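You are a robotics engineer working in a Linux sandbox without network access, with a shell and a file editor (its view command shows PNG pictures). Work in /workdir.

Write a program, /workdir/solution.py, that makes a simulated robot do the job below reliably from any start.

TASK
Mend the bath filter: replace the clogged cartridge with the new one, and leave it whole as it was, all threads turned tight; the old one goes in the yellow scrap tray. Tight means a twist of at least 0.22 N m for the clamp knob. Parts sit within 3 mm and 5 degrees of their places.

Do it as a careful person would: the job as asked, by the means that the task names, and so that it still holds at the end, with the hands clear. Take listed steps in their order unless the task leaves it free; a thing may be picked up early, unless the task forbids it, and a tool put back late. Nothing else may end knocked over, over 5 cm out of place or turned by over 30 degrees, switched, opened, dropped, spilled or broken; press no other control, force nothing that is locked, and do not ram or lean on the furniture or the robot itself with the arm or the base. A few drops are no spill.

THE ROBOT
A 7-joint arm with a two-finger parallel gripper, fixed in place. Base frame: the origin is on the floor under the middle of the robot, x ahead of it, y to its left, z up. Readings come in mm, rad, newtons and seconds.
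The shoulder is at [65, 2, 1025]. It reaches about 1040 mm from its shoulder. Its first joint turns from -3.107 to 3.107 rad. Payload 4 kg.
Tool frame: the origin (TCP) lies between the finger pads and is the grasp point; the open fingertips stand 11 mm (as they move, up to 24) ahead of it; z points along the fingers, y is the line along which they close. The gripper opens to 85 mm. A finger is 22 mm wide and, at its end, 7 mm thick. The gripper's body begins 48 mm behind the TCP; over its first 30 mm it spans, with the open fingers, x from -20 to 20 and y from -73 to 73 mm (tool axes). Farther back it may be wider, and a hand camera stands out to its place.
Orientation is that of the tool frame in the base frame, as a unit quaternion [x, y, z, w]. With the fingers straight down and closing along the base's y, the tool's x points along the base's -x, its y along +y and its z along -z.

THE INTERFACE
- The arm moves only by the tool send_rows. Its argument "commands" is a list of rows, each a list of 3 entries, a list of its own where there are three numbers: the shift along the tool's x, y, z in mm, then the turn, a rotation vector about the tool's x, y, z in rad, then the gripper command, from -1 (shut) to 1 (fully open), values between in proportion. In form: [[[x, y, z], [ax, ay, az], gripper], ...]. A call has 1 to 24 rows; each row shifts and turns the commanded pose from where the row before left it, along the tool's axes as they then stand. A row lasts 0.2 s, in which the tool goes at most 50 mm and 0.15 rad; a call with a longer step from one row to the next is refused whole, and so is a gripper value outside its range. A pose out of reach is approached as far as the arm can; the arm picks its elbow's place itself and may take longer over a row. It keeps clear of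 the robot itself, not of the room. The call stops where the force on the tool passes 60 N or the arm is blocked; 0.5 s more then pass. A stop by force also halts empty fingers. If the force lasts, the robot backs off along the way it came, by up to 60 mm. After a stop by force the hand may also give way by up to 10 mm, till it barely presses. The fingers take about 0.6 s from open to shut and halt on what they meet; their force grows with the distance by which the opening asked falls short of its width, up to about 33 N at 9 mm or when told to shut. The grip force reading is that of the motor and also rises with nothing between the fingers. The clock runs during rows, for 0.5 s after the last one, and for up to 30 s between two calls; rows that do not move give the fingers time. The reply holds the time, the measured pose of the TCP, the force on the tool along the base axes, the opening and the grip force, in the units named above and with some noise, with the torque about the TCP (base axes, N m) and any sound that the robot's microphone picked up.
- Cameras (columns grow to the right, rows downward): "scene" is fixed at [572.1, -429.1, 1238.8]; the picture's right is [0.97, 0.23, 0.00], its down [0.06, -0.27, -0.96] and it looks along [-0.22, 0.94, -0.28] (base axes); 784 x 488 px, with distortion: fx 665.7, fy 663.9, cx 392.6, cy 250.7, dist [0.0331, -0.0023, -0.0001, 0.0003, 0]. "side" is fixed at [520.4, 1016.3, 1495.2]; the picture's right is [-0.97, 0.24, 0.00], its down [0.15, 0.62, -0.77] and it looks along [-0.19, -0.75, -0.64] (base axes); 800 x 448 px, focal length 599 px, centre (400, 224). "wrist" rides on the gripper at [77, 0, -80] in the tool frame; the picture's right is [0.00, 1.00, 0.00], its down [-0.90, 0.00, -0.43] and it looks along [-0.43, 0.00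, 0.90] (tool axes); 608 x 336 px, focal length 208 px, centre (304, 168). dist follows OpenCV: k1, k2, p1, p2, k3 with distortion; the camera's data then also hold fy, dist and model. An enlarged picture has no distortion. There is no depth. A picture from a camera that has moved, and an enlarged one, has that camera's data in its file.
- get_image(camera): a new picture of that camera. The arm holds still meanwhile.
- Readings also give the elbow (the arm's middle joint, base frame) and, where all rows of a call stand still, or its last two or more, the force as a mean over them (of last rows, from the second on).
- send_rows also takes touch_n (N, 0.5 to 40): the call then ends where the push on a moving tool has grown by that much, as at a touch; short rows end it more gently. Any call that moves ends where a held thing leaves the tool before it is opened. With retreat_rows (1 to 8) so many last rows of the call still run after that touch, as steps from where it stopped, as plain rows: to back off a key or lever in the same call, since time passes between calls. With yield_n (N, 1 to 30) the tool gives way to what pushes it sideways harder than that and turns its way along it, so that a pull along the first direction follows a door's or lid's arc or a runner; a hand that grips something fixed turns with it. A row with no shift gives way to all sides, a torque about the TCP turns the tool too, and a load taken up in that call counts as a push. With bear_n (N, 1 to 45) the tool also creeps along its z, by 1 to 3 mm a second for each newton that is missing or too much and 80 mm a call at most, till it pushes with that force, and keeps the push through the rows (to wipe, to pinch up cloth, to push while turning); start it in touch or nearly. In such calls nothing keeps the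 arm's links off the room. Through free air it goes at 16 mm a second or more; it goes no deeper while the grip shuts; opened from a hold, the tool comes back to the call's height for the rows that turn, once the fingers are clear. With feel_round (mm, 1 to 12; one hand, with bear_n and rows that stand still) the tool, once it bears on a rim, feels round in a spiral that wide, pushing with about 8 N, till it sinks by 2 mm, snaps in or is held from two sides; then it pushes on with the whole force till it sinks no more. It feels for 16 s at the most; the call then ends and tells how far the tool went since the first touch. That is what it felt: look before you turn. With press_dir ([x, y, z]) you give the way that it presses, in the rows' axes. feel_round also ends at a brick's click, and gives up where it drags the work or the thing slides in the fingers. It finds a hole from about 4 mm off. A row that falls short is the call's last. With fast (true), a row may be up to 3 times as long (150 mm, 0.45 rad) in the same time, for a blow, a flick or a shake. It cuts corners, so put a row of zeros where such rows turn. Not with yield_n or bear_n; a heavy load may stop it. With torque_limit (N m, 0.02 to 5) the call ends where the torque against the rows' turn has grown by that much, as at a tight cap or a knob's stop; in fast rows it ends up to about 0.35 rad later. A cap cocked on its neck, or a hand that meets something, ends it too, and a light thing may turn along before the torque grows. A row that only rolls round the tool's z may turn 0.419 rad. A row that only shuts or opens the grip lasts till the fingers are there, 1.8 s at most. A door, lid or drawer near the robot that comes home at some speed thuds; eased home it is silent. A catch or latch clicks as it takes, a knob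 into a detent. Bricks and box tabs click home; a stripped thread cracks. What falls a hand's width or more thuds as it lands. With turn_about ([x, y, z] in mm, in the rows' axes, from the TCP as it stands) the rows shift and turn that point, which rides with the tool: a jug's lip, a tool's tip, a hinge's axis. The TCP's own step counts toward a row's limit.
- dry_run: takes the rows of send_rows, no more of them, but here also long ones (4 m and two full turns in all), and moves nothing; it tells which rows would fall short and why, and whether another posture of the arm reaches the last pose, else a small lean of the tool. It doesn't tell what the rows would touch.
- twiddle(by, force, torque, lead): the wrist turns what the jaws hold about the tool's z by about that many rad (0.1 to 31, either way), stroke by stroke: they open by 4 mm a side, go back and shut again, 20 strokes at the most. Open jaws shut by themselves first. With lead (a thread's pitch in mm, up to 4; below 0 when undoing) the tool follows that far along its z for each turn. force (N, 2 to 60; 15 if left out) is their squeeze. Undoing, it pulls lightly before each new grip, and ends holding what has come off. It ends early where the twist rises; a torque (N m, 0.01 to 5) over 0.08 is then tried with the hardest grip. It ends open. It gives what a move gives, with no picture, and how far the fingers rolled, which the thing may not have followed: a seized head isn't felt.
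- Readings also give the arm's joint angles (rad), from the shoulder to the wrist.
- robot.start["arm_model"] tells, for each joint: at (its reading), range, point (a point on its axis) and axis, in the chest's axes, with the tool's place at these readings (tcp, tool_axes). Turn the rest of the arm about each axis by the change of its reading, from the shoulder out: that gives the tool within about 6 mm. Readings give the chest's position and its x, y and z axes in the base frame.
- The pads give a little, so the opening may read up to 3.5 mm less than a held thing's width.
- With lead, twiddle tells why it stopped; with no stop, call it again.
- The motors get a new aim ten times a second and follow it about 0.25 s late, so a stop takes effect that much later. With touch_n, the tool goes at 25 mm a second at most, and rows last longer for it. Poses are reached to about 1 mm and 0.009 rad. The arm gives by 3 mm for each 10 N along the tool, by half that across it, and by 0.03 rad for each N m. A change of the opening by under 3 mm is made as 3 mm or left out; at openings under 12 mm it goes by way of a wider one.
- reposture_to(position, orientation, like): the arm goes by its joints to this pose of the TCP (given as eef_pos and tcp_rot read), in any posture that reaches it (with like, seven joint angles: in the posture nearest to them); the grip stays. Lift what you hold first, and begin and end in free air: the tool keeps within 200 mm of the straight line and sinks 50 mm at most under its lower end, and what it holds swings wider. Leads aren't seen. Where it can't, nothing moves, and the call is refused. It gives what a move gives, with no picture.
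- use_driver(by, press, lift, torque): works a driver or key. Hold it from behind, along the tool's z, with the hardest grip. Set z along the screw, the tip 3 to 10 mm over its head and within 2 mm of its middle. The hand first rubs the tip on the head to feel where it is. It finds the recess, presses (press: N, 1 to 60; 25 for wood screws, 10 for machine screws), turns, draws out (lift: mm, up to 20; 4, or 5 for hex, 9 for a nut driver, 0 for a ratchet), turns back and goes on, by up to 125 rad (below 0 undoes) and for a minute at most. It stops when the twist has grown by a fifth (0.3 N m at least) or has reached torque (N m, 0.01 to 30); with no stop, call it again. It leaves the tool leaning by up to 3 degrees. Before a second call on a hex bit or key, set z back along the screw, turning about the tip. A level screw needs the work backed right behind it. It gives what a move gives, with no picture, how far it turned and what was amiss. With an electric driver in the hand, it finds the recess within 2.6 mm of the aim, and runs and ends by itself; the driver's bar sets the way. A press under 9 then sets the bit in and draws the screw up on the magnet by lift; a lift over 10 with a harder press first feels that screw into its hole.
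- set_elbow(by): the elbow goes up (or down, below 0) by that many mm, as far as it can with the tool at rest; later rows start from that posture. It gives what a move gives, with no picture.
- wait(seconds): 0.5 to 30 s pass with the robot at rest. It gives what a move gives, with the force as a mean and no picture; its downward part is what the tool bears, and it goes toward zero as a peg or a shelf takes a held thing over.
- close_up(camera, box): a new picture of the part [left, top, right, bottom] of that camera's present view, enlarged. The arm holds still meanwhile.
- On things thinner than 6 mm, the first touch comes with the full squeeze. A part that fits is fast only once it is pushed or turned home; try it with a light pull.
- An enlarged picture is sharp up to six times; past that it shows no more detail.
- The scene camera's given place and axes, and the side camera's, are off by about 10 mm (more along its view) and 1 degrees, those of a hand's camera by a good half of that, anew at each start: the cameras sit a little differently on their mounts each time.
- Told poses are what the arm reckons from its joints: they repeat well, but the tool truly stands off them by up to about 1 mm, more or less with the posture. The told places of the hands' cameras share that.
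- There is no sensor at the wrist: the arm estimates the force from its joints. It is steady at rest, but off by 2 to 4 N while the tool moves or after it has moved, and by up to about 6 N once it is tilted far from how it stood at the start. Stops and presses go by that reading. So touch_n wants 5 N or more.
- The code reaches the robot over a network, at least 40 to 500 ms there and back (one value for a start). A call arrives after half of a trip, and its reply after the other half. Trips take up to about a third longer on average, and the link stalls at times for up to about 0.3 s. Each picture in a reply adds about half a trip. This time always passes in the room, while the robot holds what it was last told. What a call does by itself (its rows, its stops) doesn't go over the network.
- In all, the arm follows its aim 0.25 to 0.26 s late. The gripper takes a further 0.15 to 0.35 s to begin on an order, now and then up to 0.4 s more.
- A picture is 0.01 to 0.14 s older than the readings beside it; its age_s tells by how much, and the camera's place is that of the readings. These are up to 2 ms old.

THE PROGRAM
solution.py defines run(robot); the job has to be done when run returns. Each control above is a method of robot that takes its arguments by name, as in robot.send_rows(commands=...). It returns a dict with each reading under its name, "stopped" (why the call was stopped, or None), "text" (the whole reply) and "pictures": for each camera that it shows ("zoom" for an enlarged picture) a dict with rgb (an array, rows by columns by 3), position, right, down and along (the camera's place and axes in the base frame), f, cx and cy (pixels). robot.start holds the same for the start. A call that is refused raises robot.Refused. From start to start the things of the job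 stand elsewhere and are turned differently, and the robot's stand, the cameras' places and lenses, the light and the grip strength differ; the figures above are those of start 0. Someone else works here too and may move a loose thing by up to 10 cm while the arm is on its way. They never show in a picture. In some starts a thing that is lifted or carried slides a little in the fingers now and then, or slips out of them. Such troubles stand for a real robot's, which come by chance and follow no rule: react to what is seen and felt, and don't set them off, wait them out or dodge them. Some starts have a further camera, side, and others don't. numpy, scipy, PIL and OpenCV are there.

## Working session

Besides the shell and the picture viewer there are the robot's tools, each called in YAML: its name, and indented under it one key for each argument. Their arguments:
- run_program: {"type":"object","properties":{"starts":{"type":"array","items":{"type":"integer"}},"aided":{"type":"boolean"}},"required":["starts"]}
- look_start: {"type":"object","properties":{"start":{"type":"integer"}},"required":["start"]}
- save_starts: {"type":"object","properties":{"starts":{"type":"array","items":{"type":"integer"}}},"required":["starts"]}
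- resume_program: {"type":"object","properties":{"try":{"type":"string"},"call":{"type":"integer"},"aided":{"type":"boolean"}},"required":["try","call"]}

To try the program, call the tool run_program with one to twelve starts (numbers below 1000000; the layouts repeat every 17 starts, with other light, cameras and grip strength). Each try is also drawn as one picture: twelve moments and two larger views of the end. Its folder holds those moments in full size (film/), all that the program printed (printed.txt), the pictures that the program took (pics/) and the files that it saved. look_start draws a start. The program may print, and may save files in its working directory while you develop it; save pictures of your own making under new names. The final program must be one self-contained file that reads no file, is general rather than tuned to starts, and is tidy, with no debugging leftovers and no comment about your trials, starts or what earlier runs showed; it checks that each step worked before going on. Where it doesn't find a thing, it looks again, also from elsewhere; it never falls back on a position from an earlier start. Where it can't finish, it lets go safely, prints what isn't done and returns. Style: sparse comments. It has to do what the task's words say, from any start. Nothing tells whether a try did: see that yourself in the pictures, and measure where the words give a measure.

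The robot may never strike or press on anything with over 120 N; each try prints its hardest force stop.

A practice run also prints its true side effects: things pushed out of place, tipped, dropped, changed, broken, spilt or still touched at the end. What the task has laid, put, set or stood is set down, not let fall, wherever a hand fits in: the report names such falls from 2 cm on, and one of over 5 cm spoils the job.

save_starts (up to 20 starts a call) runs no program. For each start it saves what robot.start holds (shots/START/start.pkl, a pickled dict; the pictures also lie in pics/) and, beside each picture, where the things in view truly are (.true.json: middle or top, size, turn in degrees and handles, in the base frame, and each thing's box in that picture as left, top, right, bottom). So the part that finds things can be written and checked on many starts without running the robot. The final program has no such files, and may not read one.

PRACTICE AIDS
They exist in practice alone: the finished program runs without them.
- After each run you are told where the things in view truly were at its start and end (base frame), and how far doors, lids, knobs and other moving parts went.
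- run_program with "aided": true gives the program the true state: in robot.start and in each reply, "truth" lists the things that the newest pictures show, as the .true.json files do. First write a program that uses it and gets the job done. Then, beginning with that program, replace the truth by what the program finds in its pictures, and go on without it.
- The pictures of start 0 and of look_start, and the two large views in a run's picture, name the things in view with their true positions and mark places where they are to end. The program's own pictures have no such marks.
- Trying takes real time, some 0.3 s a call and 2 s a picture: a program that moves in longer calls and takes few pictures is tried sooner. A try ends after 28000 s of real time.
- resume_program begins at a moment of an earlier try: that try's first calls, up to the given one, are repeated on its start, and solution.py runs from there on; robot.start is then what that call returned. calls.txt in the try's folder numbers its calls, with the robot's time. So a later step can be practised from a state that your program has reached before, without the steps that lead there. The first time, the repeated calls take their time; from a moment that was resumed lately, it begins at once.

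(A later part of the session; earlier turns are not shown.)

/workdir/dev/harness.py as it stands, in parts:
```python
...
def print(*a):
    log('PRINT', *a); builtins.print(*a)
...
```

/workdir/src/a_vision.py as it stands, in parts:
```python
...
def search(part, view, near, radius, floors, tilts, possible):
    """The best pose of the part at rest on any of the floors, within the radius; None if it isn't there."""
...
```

```bash
cd /workdir && sed -n 1,75p runs/027_start102/calls.txt | awk '{printf "%s:%s:%s ", $1,$2,substr($4,1,4)}'; echo; tail -45 runs/027_start102/calls.txt | awk '{printf "%s:%s:%s ", $1,$2,substr($4,1,4)}'
```

```text
1:0.3:get_ 2:1.0:clos 3:3.2:send 4:3.6:get_ 5:4.4:clos 6:9.8:repo 7:10.2:get_ 8:11.0:clos 9:12.7:send 10:13.2:get_ 11:13.8:clos 12:15.9:send 13:16.4:get_ 14:17.1:clos 15:21.3:send 16:21.7:get_ 17:22.4:clos 18:28.7:send 19:30.6:send 20:31.1:get_ 21:31.7:clos 22:36.0:send 23:36.4:get_ 24:37.1:clos 25:39.5:send 26:39.9:get_ 27:43.5:send 28:44.0:get_ 29:48.5:send 30:49.0:get_ 31:51.9:send 32:53.0:send 33:53.5:get_ 34:56.0:clos 35:58.1:send 36:58.6:dry_ 37:62.1:send 38:64.0:send 39:64.5:clos 40:65.9:send 41:67.0:send 42:67.5:clos 43:70.0:send 44:70.5:clos 45:71.9:send 46:73.0:send 47:74.7:send 48:75.9:send 49:76.4:clos 50:78.0:send 51:79.3:send 52:81.5:send 53:85.3:send 54:86.9:send 55:89.0:send 56:92.9:send 57:93.5:clos 58:95.2:send 59:96.4:send 60:98.6:send 61:102.2:send 62:103.8:send 63:106.2:send 64:110.3:send 65:110.7:clos 66:112.3:send 67:113.6:send 68:115.7:send 69:119.2:send 70:120.9:send 71:122.6:send 72:126.2:send 73:126.7:clos 74:128.2:send 75:129.4:send 
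387:657.6:send 388:663.4:send 389:665.3:send 390:666.9:send 391:670.8:send 392:671.2:clos 393:672.6:send 394:673.8:send 395:676.0:send 396:681.7:send 397:688.1:send 398:690.1:send 399:692.4:send 400:696.4:send 401:696.8:clos 402:698.2:send 403:699.4:send 404:701.6:send 405:710.3:send 406:717.1:send 407:718.7:send 408:722.4:send 409:723.0:clos 410:724.4:send 411:725.6:send 412:727.6:send 413:729.1:send 414:729.6:clos 415:731.5:send 416:732.0:clos 417:733.8:send 418:734.2:clos 419:736.1:send 420:736.6:clos 421:738.3:send 422:738.7:clos 423:740.5:send 424:741.0:clos 425:742.7:send 426:743.2:clos 427:745.0:send 428:746.8:send 429:749.4:send 430:751.2:send 431:752.4:send 
```

```bash
cd /workdir && for s in 5 6 13 9; do echo == $s; grep -n -v '^   #' runs/026_start$s/log.txt | grep -v BASE | awk '/DROP clamp/{f=1} f' | grep -E 'PRINT|spot|carry |inspect' | cut -c1-170 | head -24; done
```

```text
== 5
243:PRINT DROP clamp knob [469.0, 244.0, 978.0]
244: !! carry test drop
246:PRINT Mishap: test drop.
256: -> spot clamp knob P[505.4, 231.1, 779.3]/89.1 ERR [0.1, -3.1, -1.9] tilt 90 yaw -145.0 m0.00 m0.00 m0.00
263: -> inspect clamp knob P[504.3, 233.5, 779.1]/91.0 ERR [-1.0, -0.8, -1.7] tilt 90 yaw -145.0 m0.00 m0.00 m0.98
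267: -> inspect clamp knob P[503.9, 233.4, 779.1]/91.3 ERR [-1.4, -0.8, -1.7] tilt 90 yaw -145.0 m0.00 m0.98 m0.98
270: -> inspect clamp knob P[505.1, 233.9, 779.1]/91.2 ERR [-0.3, -0.4, -1.6] tilt 90 yaw -145.0 m0.98 m0.98 m0.95
282:carry ([475.76, 157.77, 785.26] [523.76, 113.77, 785.26] [279.76, 345.77, 785.26]) 35
290: -> carry clamp knob P[475.8, 157.8, 785.3]/0.0 ERR [0.8, -1.2, -33.7] tilt 4 yaw -110.0
304: -> inspect clamp knob P[476.3, 157.4, 786.2]/0.4 ERR [0.4, -1.6, 0.2] tilt 0 yaw -110.0 m0.99 m0.99 m1.00
310: -> inspect clamp knob P[474.7, 157.5, 785.1]/0.5 ERR [-1.2, -1.6, -0.9] tilt 0 yaw -110.0 m0.99 m1.00 m1.00
314: -> inspect clamp knob P[475.1, 157.7, 785.4]/0.6 ERR [-0.8, -1.4, -0.6] tilt 0 yaw -110.0 m1.00 m1.00 m1.00
317: -> inspect clamp knob P[475.2, 158.0, 785.1]/0.7 ERR [-0.7, -1.1, -0.9] tilt 0 yaw -110.0 m1.00 m1.00 m0.98
329:carry ([475.76, 157.77, 785.26] [523.76, 113.77, 785.26] [279.76, 345.77, 785.26]) 35
334: -> carry clamp knob P[475.8, 157.8, 785.3]/0.0 ERR [-1.2, -0.2, -36.7] tilt 1 yaw -114.0
348: -> inspect clamp knob P[475.2, 158.0, 785.2]/0.4 ERR [-0.7, -1.0, -0.8] tilt 0 yaw -114.0 m0.89 m0.62 m1.00
357: -> inspect filter bowl P[459.9, 345.7, 926.9]/0.5 ERR [-0.0, -0.9, -1.1] tilt 0 yaw -45.0 m0.62 m1.00 m0.68
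361: -> inspect filter bowl P[459.6, 345.6, 926.7]/0.5 ERR [-0.4, -1.0, -1.3] tilt 0 yaw -45.0 m1.00 m0.68 m0.68
364: -> inspect filter bowl P[459.8, 346.0, 926.5]/0.6 ERR [-0.1, -0.7, -1.5] tilt 0 yaw -45.0 m0.68 m0.68 m0.65
375:carry ([279.76, 345.77, 891.26] [563.76, 97.77, 891.26] [623.76, 105.77, 891.26]) 35
379: -> carry filter bowl P[279.8, 345.8, 891.3]/0.0 ERR [0.8, -1.2, -35.7] tilt 0 yaw -28.0
393: -> inspect filter bowl P[280.2, 345.0, 891.2]/0.6 ERR [0.3, -1.7, -0.8] tilt 0 yaw -28.0 m0.88 m0.00 m0.87
402: -> inspect clogged cartridge P[460.0, 345.3, 902.9]/0.4 ERR [1.1, -1.0, -1.1] tilt 0 yaw -45.0 m0.00 m0.87 m0.65
406: -> inspect clogged cartridge P[459.9, 345.6, 902.9]/0.5 ERR [1.0, -0.8, -1.1] tilt 0 yaw -45.0 m0.87 m0.65 m0.65
== 6
240:PRINT DROP clamp knob [612.0, 204.0, 981.0]
241: !! carry test drop
243:PRINT Mishap: test drop.
253: -> spot clamp knob P[470.0, 169.2, 777.1]/97.6 ERR [-1.6, 3.9, 5.8] tilt 0 yaw -14.0 m0.00 m0.00 m0.77
260: -> inspect clamp knob None  m0.00 m0.77 m0.00
263:PRINT Mishap: the clamp knob has moved.
267: -> inspect clamp knob P[466.4, 173.1, 764.5]/96.1 ERR [-5.4, 7.6, -7.2] tilt 0 yaw -14.0 m0.77 m0.00 m0.29
274: -> spot clamp knob P[462.8, 174.0, 763.6]/177.1 ERR [0.2, -0.4, 3.6] tilt 0 yaw -14.0 m0.92 m0.73 m0.00
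279:PRINT Mishap: the hand has no room for the clamp knob.
283: -> inspect clamp knob P[462.1, 174.7, 763.3]/176.6 ERR [-0.4, 0.3, 3.3] tilt 0 yaw -14.0 m0.73 m0.00 m1.00
288:PRINT Mishap: the hand has no room for the clamp knob.
292: -> inspect clamp knob P[462.7, 174.5, 762.8]/176.7 ERR [0.2, 0.0, 2.8] tilt 0 yaw -14.0 m0.00 m1.00 m1.00
297:PRINT Mishap: the hand has no room for the clamp knob.
301: -> inspect clamp knob P[462.7, 174.2, 762.3]/176.9 ERR [0.2, -0.3, 2.3] tilt 0 yaw -14.0 m1.00 m1.00 m1.00
306:PRINT Mishap: the hand has no room for the clamp knob.
310: -> inspect clamp knob P[462.7, 174.7, 762.2]/177.1 ERR [0.1, 0.2, 2.2] tilt 0 yaw -14.0 m1.00 m1.00 m1.00
315:PRINT Mishap: the hand has no room for the clamp knob.
319: -> inspect clamp knob P[462.8, 174.5, 761.6]/177.0 ERR [0.2, 0.1, 1.6] tilt 0 yaw -14.0 m1.00 m1.00 m1.00
325: -> spot clamp knob P[463.6, 175.2, 764.0]/178.8 ERR [0.4, 0.0, 4.0] tilt 0 yaw -14.0 m0.92 m0.78 m0.72
330:PRINT Mishap: the hand has no room for the clamp knob.
334: -> inspect clamp knob P[463.5, 175.6, 762.5]/178.1 ERR [0.2, 0.4, 2.5] tilt 0 yaw -14.0 m0.78 m0.72 m1.00
339:PRINT Mishap: the hand has no room for the clamp knob.
340:PRINT Not done: putting the knob aside, taking the bowl off, scrapping the clogged cartridge, fitting the new cartridge, fitting the bowl, starting the knob, tighteni
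== 13
244:PRINT DROP clamp knob [555.0, 311.0, 981.0]
245: !! carry test drop
247:PRINT Mishap: test drop.
257: -> spot clamp knob P[572.7, 296.4, 818.3]/2.4 ERR [0.2, 0.6, -3.7] tilt 180 yaw -124.0 m0.63 m0.56 m0.72
264: -> inspect clamp knob P[571.8, 296.1, 817.5]/1.7 ERR [-0.8, 0.2, -4.5] tilt 180 yaw -124.0 m0.56 m0.72 m1.00
268: -> inspect clamp knob P[572.0, 296.0, 817.4]/1.1 ERR [-0.8, 0.1, -4.6] tilt 180 yaw -124.0 m0.72 m1.00 m1.00
271: -> inspect clamp knob P[572.1, 296.0, 817.3]/0.7 ERR [-0.8, 0.1, -4.7] tilt 180 yaw -124.0 m1.00 m1.00 m0.97
283:carry ([459.94, 311.31, 786.85] [635.94, 143.31, 786.85] [679.94, 99.31, 786.85]) 35
291: -> carry clamp knob P[459.9, 311.3, 786.8]/0.0 ERR [-0.1, -0.7, -39.2] tilt 180 yaw -96.0
305: -> inspect clamp knob P[459.8, 310.1, 781.2]/0.4 ERR [-0.2, 0.2, -4.8] tilt 180 yaw -96.0 m0.98 m0.98 m1.00
311: -> inspect clamp knob P[459.5, 310.3, 780.9]/0.6 ERR [-0.4, 0.3, -5.1] tilt 180 yaw -96.0 m0.98 m1.00 m0.80
315: -> inspect clamp knob P[459.6, 310.4, 781.1]/0.6 ERR [-0.2, 0.4, -4.9] tilt 180 yaw -96.0 m1.00 m0.80 m0.80
318: -> inspect clamp knob P[459.5, 310.3, 780.9]/0.9 ERR [-0.3, 0.4, -5.1] tilt 180 yaw -96.0 m0.80 m0.80 m0.68
330:carry ([459.94, 311.31, 786.85] [635.94, 143.31, 786.85] [679.94, 99.31, 786.85]) 35
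335: -> carry clamp knob P[459.9, 311.3, 786.8]/0.0 ERR [-0.1, 0.3, -40.2] tilt 179 yaw -97.0
349: -> inspect clamp knob P[460.1, 312.1, 781.0]/0.7 ERR [-0.7, 0.2, -5.0] tilt 180 yaw -97.0 m0.71 m0.00 m0.83
358: -> inspect filter bowl P[635.8, 311.5, 928.3]/0.2 ERR [0.1, 0.5, 0.3] tilt 0 yaw -45.0 m0.00 m0.83 m0.71
362: -> inspect filter bowl P[635.8, 311.4, 928.5]/0.2 ERR [0.1, 0.4, 0.5] tilt 0 yaw -45.0 m0.83 m0.71 m0.69
365: -> inspect filter bowl P[635.6, 311.5, 928.2]/0.3 ERR [-0.0, 0.6, 0.2] tilt 0 yaw -45.0 m0.71 m0.69 m0.72
377:carry ([627.94, 147.31, 892.85] [675.94, 107.31, 892.85] [575.94, 183.31, 892.85]) 35
381: -> carry filter bowl P[627.9, 147.3, 892.8]/0.0 ERR [-0.1, -0.7, -34.2] tilt 0 yaw -59.0
395: -> inspect filter bowl P[627.9, 146.8, 892.6]/0.2 ERR [0.1, -0.2, 0.6] tilt 0 yaw -59.0 m0.79 m0.00 m0.83
404: -> inspect clogged cartridge P[635.8, 311.3, 904.6]/0.4 ERR [0.2, 0.4, 0.6] tilt 0 yaw -45.0 m0.00 m0.83 m0.91
408: -> inspect clogged cartridge P[635.7, 311.4, 904.7]/0.4 ERR [0.1, 0.5, 0.7] tilt 0 yaw -45.0 m0.83 m0.91 m0.93
== 9
244:PRINT DROP clamp knob [454.0, 424.0, 980.0]
245: !! carry test drop
247:PRINT Mishap: test drop.
257: -> spot clamp knob P[475.7, 399.7, 781.8]/94.5 ERR [-0.7, 0.6, 1.8] tilt 90 yaw -103.0 m0.84 m0.58 m0.72
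264: -> inspect clamp knob P[476.3, 398.8, 777.4]/91.1 ERR [-0.0, -0.0, -3.3] tilt 90 yaw -103.0 m0.58 m0.72 m0.77
267: -> inspect clamp knob P[476.5, 398.9, 776.9]/90.8 ERR [0.2, 0.0, -3.9] tilt 90 yaw -103.0 m0.72 m0.77 m0.77
270: -> inspect clamp knob P[476.2, 398.5, 779.3]/91.1 ERR [-0.1, -0.3, -1.4] tilt 90 yaw -103.0 m0.77 m0.77 m0.94
282:carry ([455.03, 424.21, 786.24] [515.03, 52.21, 786.24] [419.03, 472.21, 786.24]) 35
290: -> carry clamp knob P[455.0, 424.2, 786.2]/0.0 ERR [1.0, -2.8, -34.8] tilt 1 yaw 88.0
304: -> inspect clamp knob None  m0.61 m0.00 m0.00
308:PRINT Mishap: the clamp knob did not stay put.
312: -> inspect clamp knob P[454.8, 426.0, 786.2]/0.6 ERR [0.9, -0.9, 0.2] tilt 0 yaw 88.0 m0.00 m0.00 m0.96
317:PRINT Mishap: the arm fell short.
321:PRINT Mishap: the arm fell short.
325:PRINT Mishap: the arm fell short.
329:PRINT Mishap: the arm fell short.
333:PRINT Mishap: the arm fell short.
337:PRINT Mishap: the arm fell short.
341:PRINT Mishap: the arm fell short.
342:PRINT Not done: putting the knob aside, taking the bowl off, scrapping the clogged cartridge, fitting the new cartridge, fitting the bowl, starting the knob, tighteni
```

```bash
cd /workdir && grep -n -B6 -A3 'fell short' runs/026_start9/log.txt | cut -c1-260 | head -60; echo; grep -n -B8 -A2 'fell short' runs/026_start5/log.txt | cut -c1-260 | head -40
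```

```text
309-recover clamp knob
310-   #194 send 3  t 323.5 [451.4, 434.4, 866.9] F [0.0, -1.9, -0.9] -0.1 o 63.4 0.1 j [1.0, 1.3, -0.6, 0.4, 1.1, 2.1, 0.7] 
311-   #195 pic48 {'camera': 'wrist', 'box': [202, 43, 372, 137]}
312- -> inspect clamp knob P[454.8, 426.0, 786.2]/0.6 ERR [0.9, -0.9, 0.2] tilt 0 yaw 88.0 m0.00 m0.00 m0.96
313-locate clamp knob [452.9, 421.27, 783.65]
314-   #196 send 7  t 327.3 [425.4, 383.6, 1058.6] F [0.1, -1.3, 0.4] -0.07 o 63.4 0.0 j [1.3, 1.0, 0.9, 0.6, -0.0, 2.1, 1.2]  out of reach, approached as far as the arm can:row 6 (row 6: joint 6 at its end (1 is at the shoulder); short by 36.0 mm and 0.0 rad)
315: !! locate the arm fell short
316: !! recover the arm fell short
317:PRINT Mishap: the arm fell short.
318-recover clamp knob
319-   #197 send 3  t 328.4 [425.0, 384.2, 1067.4] F [-1.0, -2.2, 0.9] -0.1 o 63.4 0.0 j [1.3, 1.0, 0.9, 0.6, -0.1, 2.1, 1.3]  out of reach, approached as far as the arm can:row 1 (row 1: joint 6 at its end (1 is at the shoulder); short by 5.0 mm and 0.017 rad
320: !! recover the arm fell short
321:PRINT Mishap: the arm fell short.
322-recover clamp knob
323-   #198 send 3  t 329.5 [423.9, 383.5, 1074.7] F [-0.6, -0.8, 0.1] -0.11 o 63.4 0.1 j [1.3, 1.0, 1.0, 0.6, -0.1, 2.1, 1.3]  out of reach, approached as far as the arm can:row 1 (row 1: joint 6 at its end (1 is at the shoulder); short by 6.0 mm and 0.017 ra
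324: !! recover the arm fell short
325:PRINT Mishap: the arm fell short.
326-recover clamp knob
327-   #199 send 3  t 330.6 [423.5, 383.8, 1082.8] F [-0.8, -0.9, -1.2] -0.08 o 63.4 0.1 j [1.3, 1.0, 1.0, 0.6, -0.0, 2.1, 1.3]  out of reach, approached as far as the arm can:row 1 (row 1: joint 6 at its end (1 is at the shoulder); short by 5.0 mm and 0.017 r
328: !! recover the arm fell short
329:PRINT Mishap: the arm fell short.
330-recover clamp knob
331-   #200 send 3  t 331.7 [422.5, 383.6, 1091.3] F [-2.2, -1.6, -1.3] -0.01 o 63.4 0.2 j [1.3, 1.0, 1.0, 0.6, -0.0, 2.0, 1.3]  out of reach, approached as far as the arm can:row 1 (row 1: joint 6 at its end (1 is at the shoulder); short by 6.0 mm and 0.017 r
332: !! recover the arm fell short
333:PRINT Mishap: the arm fell short.
334-recover clamp knob
335-   #201 send 3  t 332.9 [421.6, 383.3, 1099.5] F [-1.7, -0.9, -0.5] 0.08 o 63.4 0.0 j [1.3, 1.0, 1.0, 0.6, -0.0, 2.1, 1.3]  out of reach, approached as far as the arm can:row 1 (row 1: joint 6 at its end (1 is at the shoulder); short by 6.0 mm and 0.017 ra
336: !! recover the arm fell short
337:PRINT Mishap: the arm fell short.
338-recover clamp knob
339-   #202 send 3  t 334.1 [421.4, 381.8, 1106.7] F [-1.3, -1.3, -0.2] -0.03 o 63.4 0.0 j [1.3, 0.9, 1.0, 0.6, -0.0, 2.1, 1.3]  out of reach, approached as far as the arm can:row 1 (row 1: joint 6 at its end (1 is at the shoulder); short by 6.0 mm and 0.017 r
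340: !! recover the arm fell short
341:PRINT Mishap: the arm fell short.
342-PRINT Not done: putting the knob aside, taking the bowl off, scrapping the clogged cartridge, fitting the new cartridge, fitting the bowl, starting the knob, tightening the knob
343-END {'new cartridge': {'name': 'new cartridge', 'centre': [685.0, 103.0, 810.0], 'size': [56.0, 56.0, 100.0], 'yaw': -43.0, 'tilt': 0, 'foot_top_z': [760.0, 860.0]}, 'filter bowl': {'name': 'filter bowl', 'centre': [495.0, 240.0, 862.0], 'size': [80.0, 80.

651- -> inspect clamp knob P[436.9, 237.7, 777.8]/1.1 ERR [-0.4, -2.3, -8.2] tilt 180 yaw -170.0 m1.00 m1.00 m1.00
652-take clamp knob
653-approach clamp knob
654- !! approach the hand has no room for the clamp knob
655- !! take the hand has no room for the clamp knob
656-PRINT Mishap: the hand has no room for the clamp knob.
657-recover clamp knob
658-   #375 send 5  t 410.4 [402.9, 178.1, 1387.8] F [-0.4, 1.6, 0.1] -0.28 o 62.8 0.1 j [0.5, 0.2, -0.0, 0.6, 0.0, 2.0, 0.0]  out of reach, approached as far as the arm can:row 3 (row 3: joint 6 at its end (1 is at the shoulder); short by 9.0 mm and 0.0 rad)
659: !! recover the arm fell short
660:PRINT Mishap: the arm fell short.
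661-PRINT Not done: starting the knob, tightening the knob
662-END {'new cartridge': {'name': 'new cartridge', 'centre': [459.0, 346.0, 854.0], 'size': [56.0, 56.0, 100.0], 'yaw': 43.0, 'tilt': 0, 'foot_top_z': [804.0, 904.0]}, 'filter bowl': {'name': 'filter bowl', 'centre': [459.0, 346.0, 862.0], 'size': [80.0, 80.0
```

```bash
cd /workdir && grep -n -v '^   #' runs/026_start7/log.txt | grep -v BASE | awk '/DROP clogged/{f=1} f' | grep -E 'PRINT|spot|carry |inspect|check_hold|touch' | cut -c1-170 | head -64; sed -n '/DROP clamp/,$p' runs/026_start0/log.txt | grep -A40 'carry clamp knob P\[494' | cut -c1-200 | head -60
```

```text
419:PRINT DROP clogged cartridge [498.0, 456.0, 1050.0]
420: !! carry test drop
422:PRINT Mishap: test drop.
432: -> spot clogged cartridge P[429.5, 535.0, 867.2]/5.7 ERR [27.7, 4.1, 11.4] tilt 108 yaw -118.0 m0.00 m0.00 m0.00
439: -> inspect clogged cartridge None  m0.00 m0.00 m0.00
442:PRINT Mishap: the clogged cartridge has moved.
446: -> inspect clogged cartridge None  m0.00 m0.00 m0.00
453: -> spot clogged cartridge None  m0.00 m0.00 m0.00
458: -> spot clogged cartridge None  m0.00 m0.00 m0.00
463: -> spot clogged cartridge None  m0.00 m0.00 m0.00
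468: -> spot clogged cartridge None  m0.00 m0.00 m0.00
473: -> spot clogged cartridge P[426.4, 538.2, 856.3]/2.1 ERR [28.3, 4.7, 0.4] tilt 108 yaw -118.0 m0.00 m0.00 m0.00
480: -> inspect clogged cartridge None  m0.00 m0.00 m0.00
483:PRINT Mishap: the clogged cartridge has moved.
487: -> inspect clogged cartridge None  m0.00 m0.00 m0.00
494: -> spot clogged cartridge None  m0.00 m0.00 m0.00
499: -> spot clogged cartridge None  m0.00 m0.00 m0.00
504: -> spot clogged cartridge None  m0.00 m0.00 m0.00
509: -> spot clogged cartridge None  m0.00 m0.00 m0.00
514: -> spot clogged cartridge P[426.0, 539.4, 862.2]/2.5 ERR [28.4, 5.3, 6.3] tilt 108 yaw -118.0 m0.00 m0.00 m0.00
521: -> inspect clogged cartridge None  m0.00 m0.00 m0.00
524:PRINT Mishap: the clogged cartridge has moved.
528: -> inspect clogged cartridge None  m0.00 m0.00 m0.00
535: -> spot clogged cartridge None  m0.00 m0.00 m0.00
540: -> spot clogged cartridge None  m0.00 m0.00 m0.00
546: -> spot clogged cartridge None  m0.00 m0.00 m0.00
551: -> spot clogged cartridge None  m0.00 m0.00 m0.00
556: -> spot clogged cartridge P[425.9, 539.4, 862.5]/2.4 ERR [28.4, 5.3, 6.5] tilt 108 yaw -118.0 m0.00 m0.00 m0.00
563: -> inspect clogged cartridge None  m0.00 m0.00 m0.00
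566:PRINT Mishap: the clogged cartridge has moved.
570: -> inspect clogged cartridge None  m0.00 m0.00 m0.00
577: -> spot clogged cartridge P[445.9, 539.3, 792.8]/104.5 ERR [0.8, 1.4, -0.7] tilt 108 yaw -118.0 m0.00 m0.00 m0.00
584: -> inspect clogged cartridge P[444.4, 537.3, 793.1]/107.4 ERR [0.0, -0.1, 2.1] tilt 108 yaw -118.0 m0.00 m0.00 m0.89
588: -> inspect clogged cartridge P[444.6, 537.5, 793.7]/107.6 ERR [0.2, 0.2, 2.8] tilt 108 yaw -118.0 m0.00 m0.89 m0.89
591: -> inspect clogged cartridge P[444.5, 537.4, 793.6]/107.1 ERR [0.1, 0.1, 2.3] tilt 108 yaw -118.0 m0.89 m0.89 m0.80
597: -> check_hold clogged cartridge P[350.0, 526.5, 822.3]/73.3 ERR [-0.5, 0.0, 1.9] tilt 108 yaw -117.0 m0.63 m0.34 m0.33
601: -> check_hold clogged cartridge P[350.0, 525.8, 848.1]/73.1 ERR [0.5, 0.4, 2.5] tilt 108 yaw -117.0 m0.65 m0.00 m0.00
603:carry ([484.49, 271.0, 862.13] [352.49, 395.0, 862.13] [528.49, 227.0, 862.13]) 35
606: !! carry the hand has no room for the clogged cartridge
609:PRINT Mishap: the hand has no room for the clogged cartridge.
614:carry ([484.49, 271.0, 862.13] [352.49, 395.0, 862.13] [528.49, 227.0, 862.13]) 35
617: !! carry the hand has no room for the clogged cartridge
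620:PRINT Mishap: the hand has no room for the clogged cartridge.
625:carry ([484.49, 271.0, 862.13] [352.49, 395.0, 862.13] [528.49, 227.0, 862.13]) 35
628: !! carry the hand has no room for the clogged cartridge
631:PRINT Mishap: the hand has no room for the clogged cartridge.
636:carry ([484.49, 271.0, 862.13] [352.49, 395.0, 862.13] [528.49, 227.0, 862.13]) 35
639: !! carry the hand has no room for the clogged cartridge
642:PRINT Mishap: the hand has no room for the clogged cartridge.
643:PRINT Not done: scrapping the clogged cartridge, fitting the new cartridge, fitting the bowl, starting the knob, tightening the knob
 -> carry clamp knob P[494.8, 454.5, 982.4]/0.0 ERR [0.8, 0.5, -5.6] tilt 179 yaw 146.0
lower_over_stud P[494.8, 454.5, 955.4]/0.0 6.50
   #439 pic122 {'camera': 'wrist', 'box': [182, 153, 405, 276]}
 -> check_hold clamp knob P[493.4, 455.3, 983.5]/0.6 ERR [-0.6, 1.4, -4.5] tilt 179 yaw 146.0 m0.74 m0.68 m0.68
   #440 send 1  t 515.5 [496.5, 453.9, 986.7] F [0.2, -0.5, 1.1] 0.13 o 40.8 32.4 j [0.6, 1.0, -0.7, 0.6, 0.5, 1.7, 1.8] 
   #441 send 1  t 516.4 [496.7, 452.9, 987.5] F [-0.3, 0.2, 0.9] 0.1 o 40.8 33.1 j [0.6, 1.0, -0.7, 0.6, 0.5, 1.7, 1.8] 
touch_down P[494.8, 454.5, 955.4]/0.0 6 10.00
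   #442 send 2 {'touch_n': 6} t 518.4 [495.8, 453.7, 965.0] F [-1.3, -0.4, 2.1] 0.21 o 40.8 32.6 j [0.6, 1.0, -0.7, 0.7, 0.5, 1.6, 1.8] stopped in row 2: the force on the tool changed by as much as wa
   #443 pic123 {'camera': 'wrist', 'box': [183, 152, 407, 276]}
 -> check_hold clamp knob P[494.3, 454.8, 961.6]/0.8 ERR [-0.6, 1.6, -4.4] tilt 180 yaw 146.0 m0.74 m0.73 m0.71
 -> touch_down clamp knob True 
   #444 send 21 {'bear_n': 6} t 525.2 [496.9, 454.3, 965.1] F [0.9, 0.7, 6.6] 0.17 o 40.8 32.7 j [0.8, 0.9, 0.0, 0.7, -0.1, 1.6, -2.0] 
knob_is_free
   #445 send 3  t 526.4 [496.2, 453.6, 965.9] F [0.4, 0.3, -0.5] -0.01 o 40.8 32.7 j [0.8, 0.9, 0.0, 0.7, -0.1, 1.6, -2.0] 
   #446 send 3  t 527.6 [496.3, 453.5, 965.2] F [0.3, 0.2, 4.7] 0.09 o 40.8 32.9 j [0.8, 0.9, 0.0, 0.7, -0.1, 1.6, -2.0] 
 -> knob_is_free clamp knob False 
   #447 pic124 {'camera': 'wrist', 'box': [183, 151, 407, 275]}
 -> check_hold clamp knob P[496.9, 453.1, 961.6]/8.9 ERR [-0.9, 2.0, -4.3] tilt 172 yaw -84.0 m0.83 m0.81 m0.00
tighten
seize_knob 1.57
   #448 send 1  t 529.2 [495.2, 453.7, 961.2] F [0.1, -0.2, 1.5] 0.14 o 56.8 0.0 j [0.8, 0.9, 0.0, 0.7, -0.1, 1.6, -2.0] 
   #449 send 9  t 533.3 [496.0, 453.3, 961.7] F [0.5, -0.7, 1.7] -0.01 o 56.8 0.2 j [0.6, 1.0, -0.8, 0.7, 0.6, 1.6, 1.4] 
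   #450 pic125 {'camera': 'wrist', 'box': [179, 154, 409, 281]}
 -> inspect clamp knob P[494.7, 454.0, 962.0]/2.1 ERR [-0.7, 1.3, -4.0] tilt 180 yaw -84.0 m0.81 m0.00 m0.66
   #451 send 1  t 534.4 [494.7, 453.8, 964.0] F [-1.5, -0.2, 0.8] 0.19 o 56.8 0.1 j [0.6, 1.0, -0.8, 0.8, 0.6, 1.6, 1.4] 
   #452 send 1  t 535.2 [494.1, 454.8, 963.1] F [-0.3, -0.7, 1.0] 0.07 o 56.8 0.1 j [0.6, 1.0, -0.8, 0.8, 0.6, 1.6, 1.4] 
   #453 send 1  t 537.1 [494.5, 454.3, 963.5] F [-0.6, 0.1, 1.4] 0.08 o 40.4 32.9 j [0.6, 0.9, -0.8, 0.8, 0.6, 1.6, 1.4] 
 -> seize_knob None 6.63 
   #454 send 8 {'torque_limit': 0.45} t 540.5 [494.4, 454.2, 962.5] F [0.2, 0.3, 0.7] 0.09 o 40.4 32.7 j [1.1, 0.9, 0.9, 0.8, -0.7, 1.6, -1.2] 
seize_knob 1.57
   #455 send 1  t 541.7 [494.4, 454.3, 963.3] F [-0.5, 0.4, 0.2] 0.09 o 57.6 0.0 j [1.1, 0.9, 0.9, 0.8, -0.7, 1.6, -1.2] 
   #456 send 8  t 544.9 [494.9, 454.1, 963.6] F [-0.3, 0.3, 0.5] 0.07 o 57.6 0.1 j [0.5, 1.0, -0.9, 0.8, 0.7, 1.6, 1.3] 
   #457 pic126 {'camera': 'wrist', 'box': [179, 153, 406, 279]}
 -> inspect clamp knob P[494.0, 455.4, 961.6]/0.4 ERR [-1.0, 1.3, -4.4] tilt 180 yaw 96.0 m0.00 m0.66 m0.60
   #458 send 1  t 545.9 [493.7, 455.4, 963.2] F [0.3, -0.5, 1.7] 0.06 o 57.6 0.1 j [0.5, 1.0, -0.9, 0.8, 0.7, 1.6, 1.4] 
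   #459 send 1  t 546.7 [493.7, 455.5, 963.2] F [0.2, -0.2, 1.6] 0.06 o 57.6 0.1 j [0.5, 1.0, -0.9, 0.8, 0.7, 1.6, 1.4] 
   #460 send 1  t 548.5 [493.9, 455.6, 963.4] F [-1.2, -0.2, 1.3] 0.11 o 40.4 33.0 j [0.5, 1.0, -0.9, 0.8, 0.7, 1.6, 1.4] 
 -> seize_knob None 6.26 
   #461 send 8 {'torque_limit': 0.45} t 551.7 [493.6, 455.5, 962.9] F [0.0, -0.3, 1.6] 0.04 o 40.4 32.5 j [1.1, 0.9, 0.9, 0.8, -0.7, 1.6, -1.2] 
seize_knob 1.57
   #462 send 1  t 552.9 [493.6, 455.6, 963.1] F [0.1, -0.6, 1.3] -0.02 o 57.6 0.0 j [1.1, 0.9, 0.9, 0.8, -0.7, 1.6, -1.2] 
```

View /workdir/runs/026_start7/film.png

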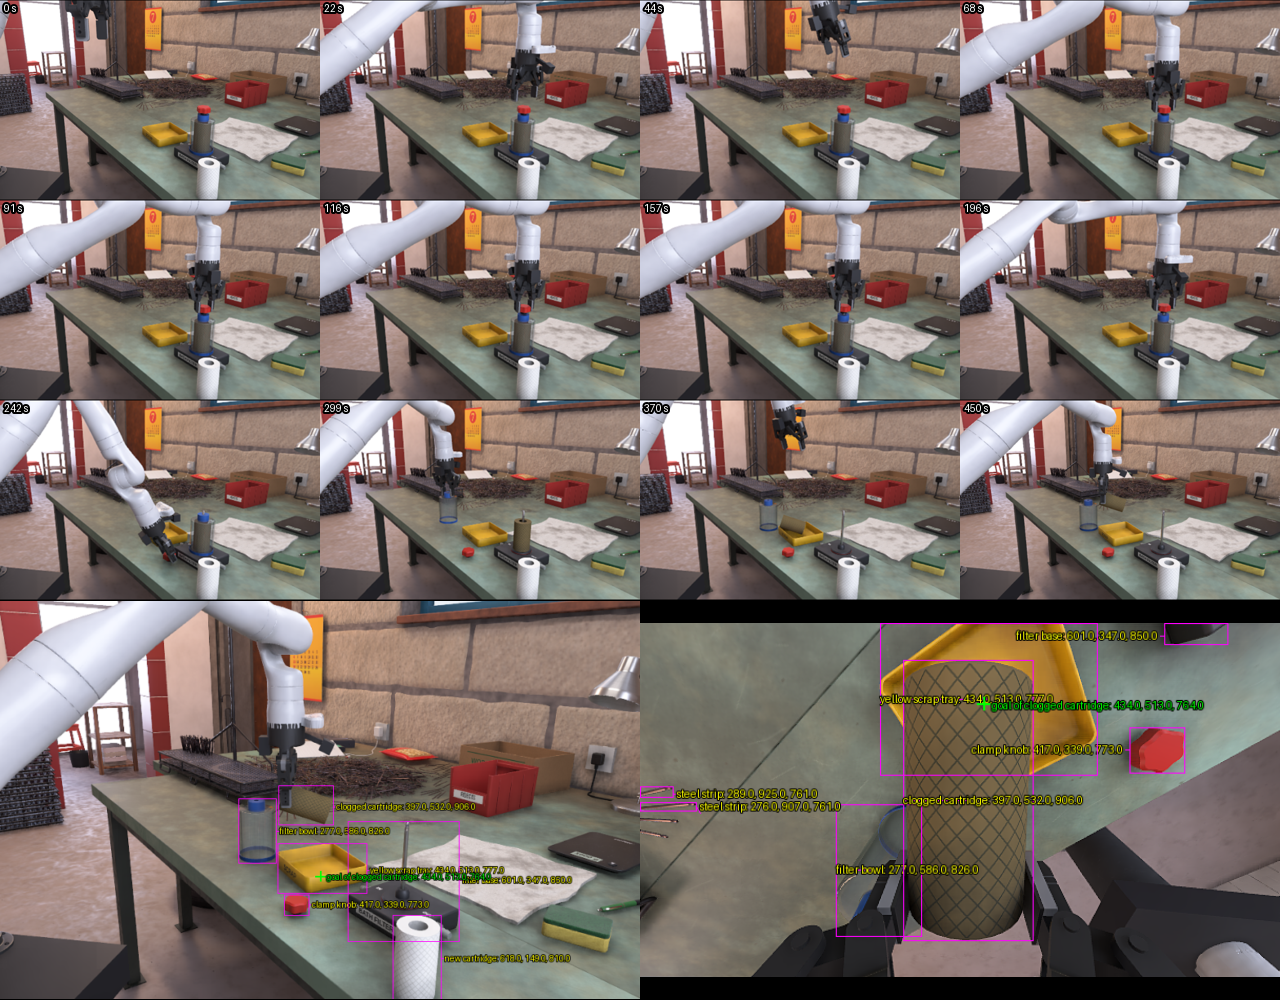

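```bash
cd /workdir && for d in runs/025_* runs/019_*; do python3 - $d <<'E'
import sys,re
L=open(sys.argv[1]+'/log.txt').read().split('\n')
out=[]
def zf(l):
    m=re.search(r't \S+ \[\S+ \S+ (\S+)\] F \[\S+ \S+ (\S+)\]',l); return (float(m[1]),float(m[2])) if m else None
for i,l in enumerate(L):
    if l.startswith('start_thread'): out.append('|ST')
    if l.startswith('knob_is_free'):
        a=[zf(x) for x in L[i-4:i] if zf(x)][-1]; b=[zf(x) for x in L[i:i+4] if zf(x)][0]
        out.append(f'{b[0]-a[0]:.1f}({a[1]:.0f}>{b[1]:.0f})')
print(sys.argv[1][5:],' '.join(out))
E
done
```

```text
025_start1 0.0(1>-9) -0.1(1>-8) 0.0(1>-8) 0.1(2>-8) 0.0(-0>-10) 0.1(-0>-9) 4.5(0>0) |ST 0.0(6>-5)
025_start10 0.0(-1>-8) 0.1(-0>-8) 0.0(-1>-12) 0.1(0>-12) 0.1(1>-5) 4.4(2>0) |ST 0.0(6>1)
025_start12 0.0(0>-8) 0.0(-2>-13) 0.1(1>-9) 0.1(1>-12) 0.0(-0>-6) 3.8(2>-1) |ST 0.0(5>-5)
025_start16 0.1(2>-11) 0.0(-1>-12) 0.0(-1>-15) 0.0(-2>-11) 0.0(0>-9) 5.0(-1>-1) |ST 0.0(6>-0)
025_start2002 0.1(1>-5) 0.0(-2>-8) 0.0(-2>-8) 0.0(2>-5) 0.0(-1>-8) 5.1(-2>-2) |ST 0.0(5>-1)
025_start3 0.0(4>-4) 0.0(3>-5) 0.0(0>-9) 0.0(-0>-10) 0.1(-0>-13) 0.0(4>-9) 4.2(2>1) |ST 0.0(6>2)
025_start3003 0.0(0>-8) 0.0(2>-5) 0.1(2>-6) 0.0(1>-7) 0.1(2>-7) 0.1(2>-4) 4.7(4>0) |ST
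025_start4 0.0(-0>-12) 0.0(2>-6) 0.0(1>-6) 0.2(-0>-7) 0.0(-0>-10) 0.0(0>-6) 4.2(-0>-0) |ST 0.0(5>-1)
025_start5 0.1(1>-7) 0.1(1>-11) 0.0(0>-7) 0.0(0>-9) 0.0(-1>-9) 0.0(0>-8) 4.4(-1>-0) |ST 0.0(4>-4)
025_start5005 0.0(4>-3) 0.1(0>-4) 0.0(0>-8) 0.0(3>-5) 0.2(0>-6) 0.0(2>-5) 5.0(0>-1) |ST 0.0(4>-1)
025_start8 0.1(1>-5) 0.0(2>-5) 0.1(1>-6) 0.0(1>-3) 0.0(1>-6) 0.0(-2>-9) 5.1(3>1) |ST 0.0(4>-4)
025_start9 0.1(0>-9) 0.0(-1>-10) 0.0(0>-9) 0.0(-1>-10) 0.0(-0>-10) 0.0(-2>-16) 4.9(-1>-1) |ST 0.1(4>-6)
019_start0 0.0(1>-4) 0.0(3>-3) 0.0(3>-9) 0.0(3>-5) 0.0(4>-8) 3.7(3>-0) |ST 0.0(5>-2)
019_start11 0.1(-1>-7) 0.0(-1>-13) 0.0(-2>-8) 0.0(1>-7) 0.0(-2>-9) 0.1(-0>-7) 4.4(2>-3) |ST 0.0(4>0)
019_start14 0.1(-0>-6) 0.0(-0>-7) 0.1(-0>-4) 0.0(3>-11) 0.0(-0>-7) 4.4(0>-2) |ST 0.0(6>-2)
019_start7 0.0(1>-4) 0.0(-0>-7) 0.0(4>-3) 0.0(1>-6) 0.0(-0>-8) 4.4(1>-1) |ST -0.1(8>2)
```

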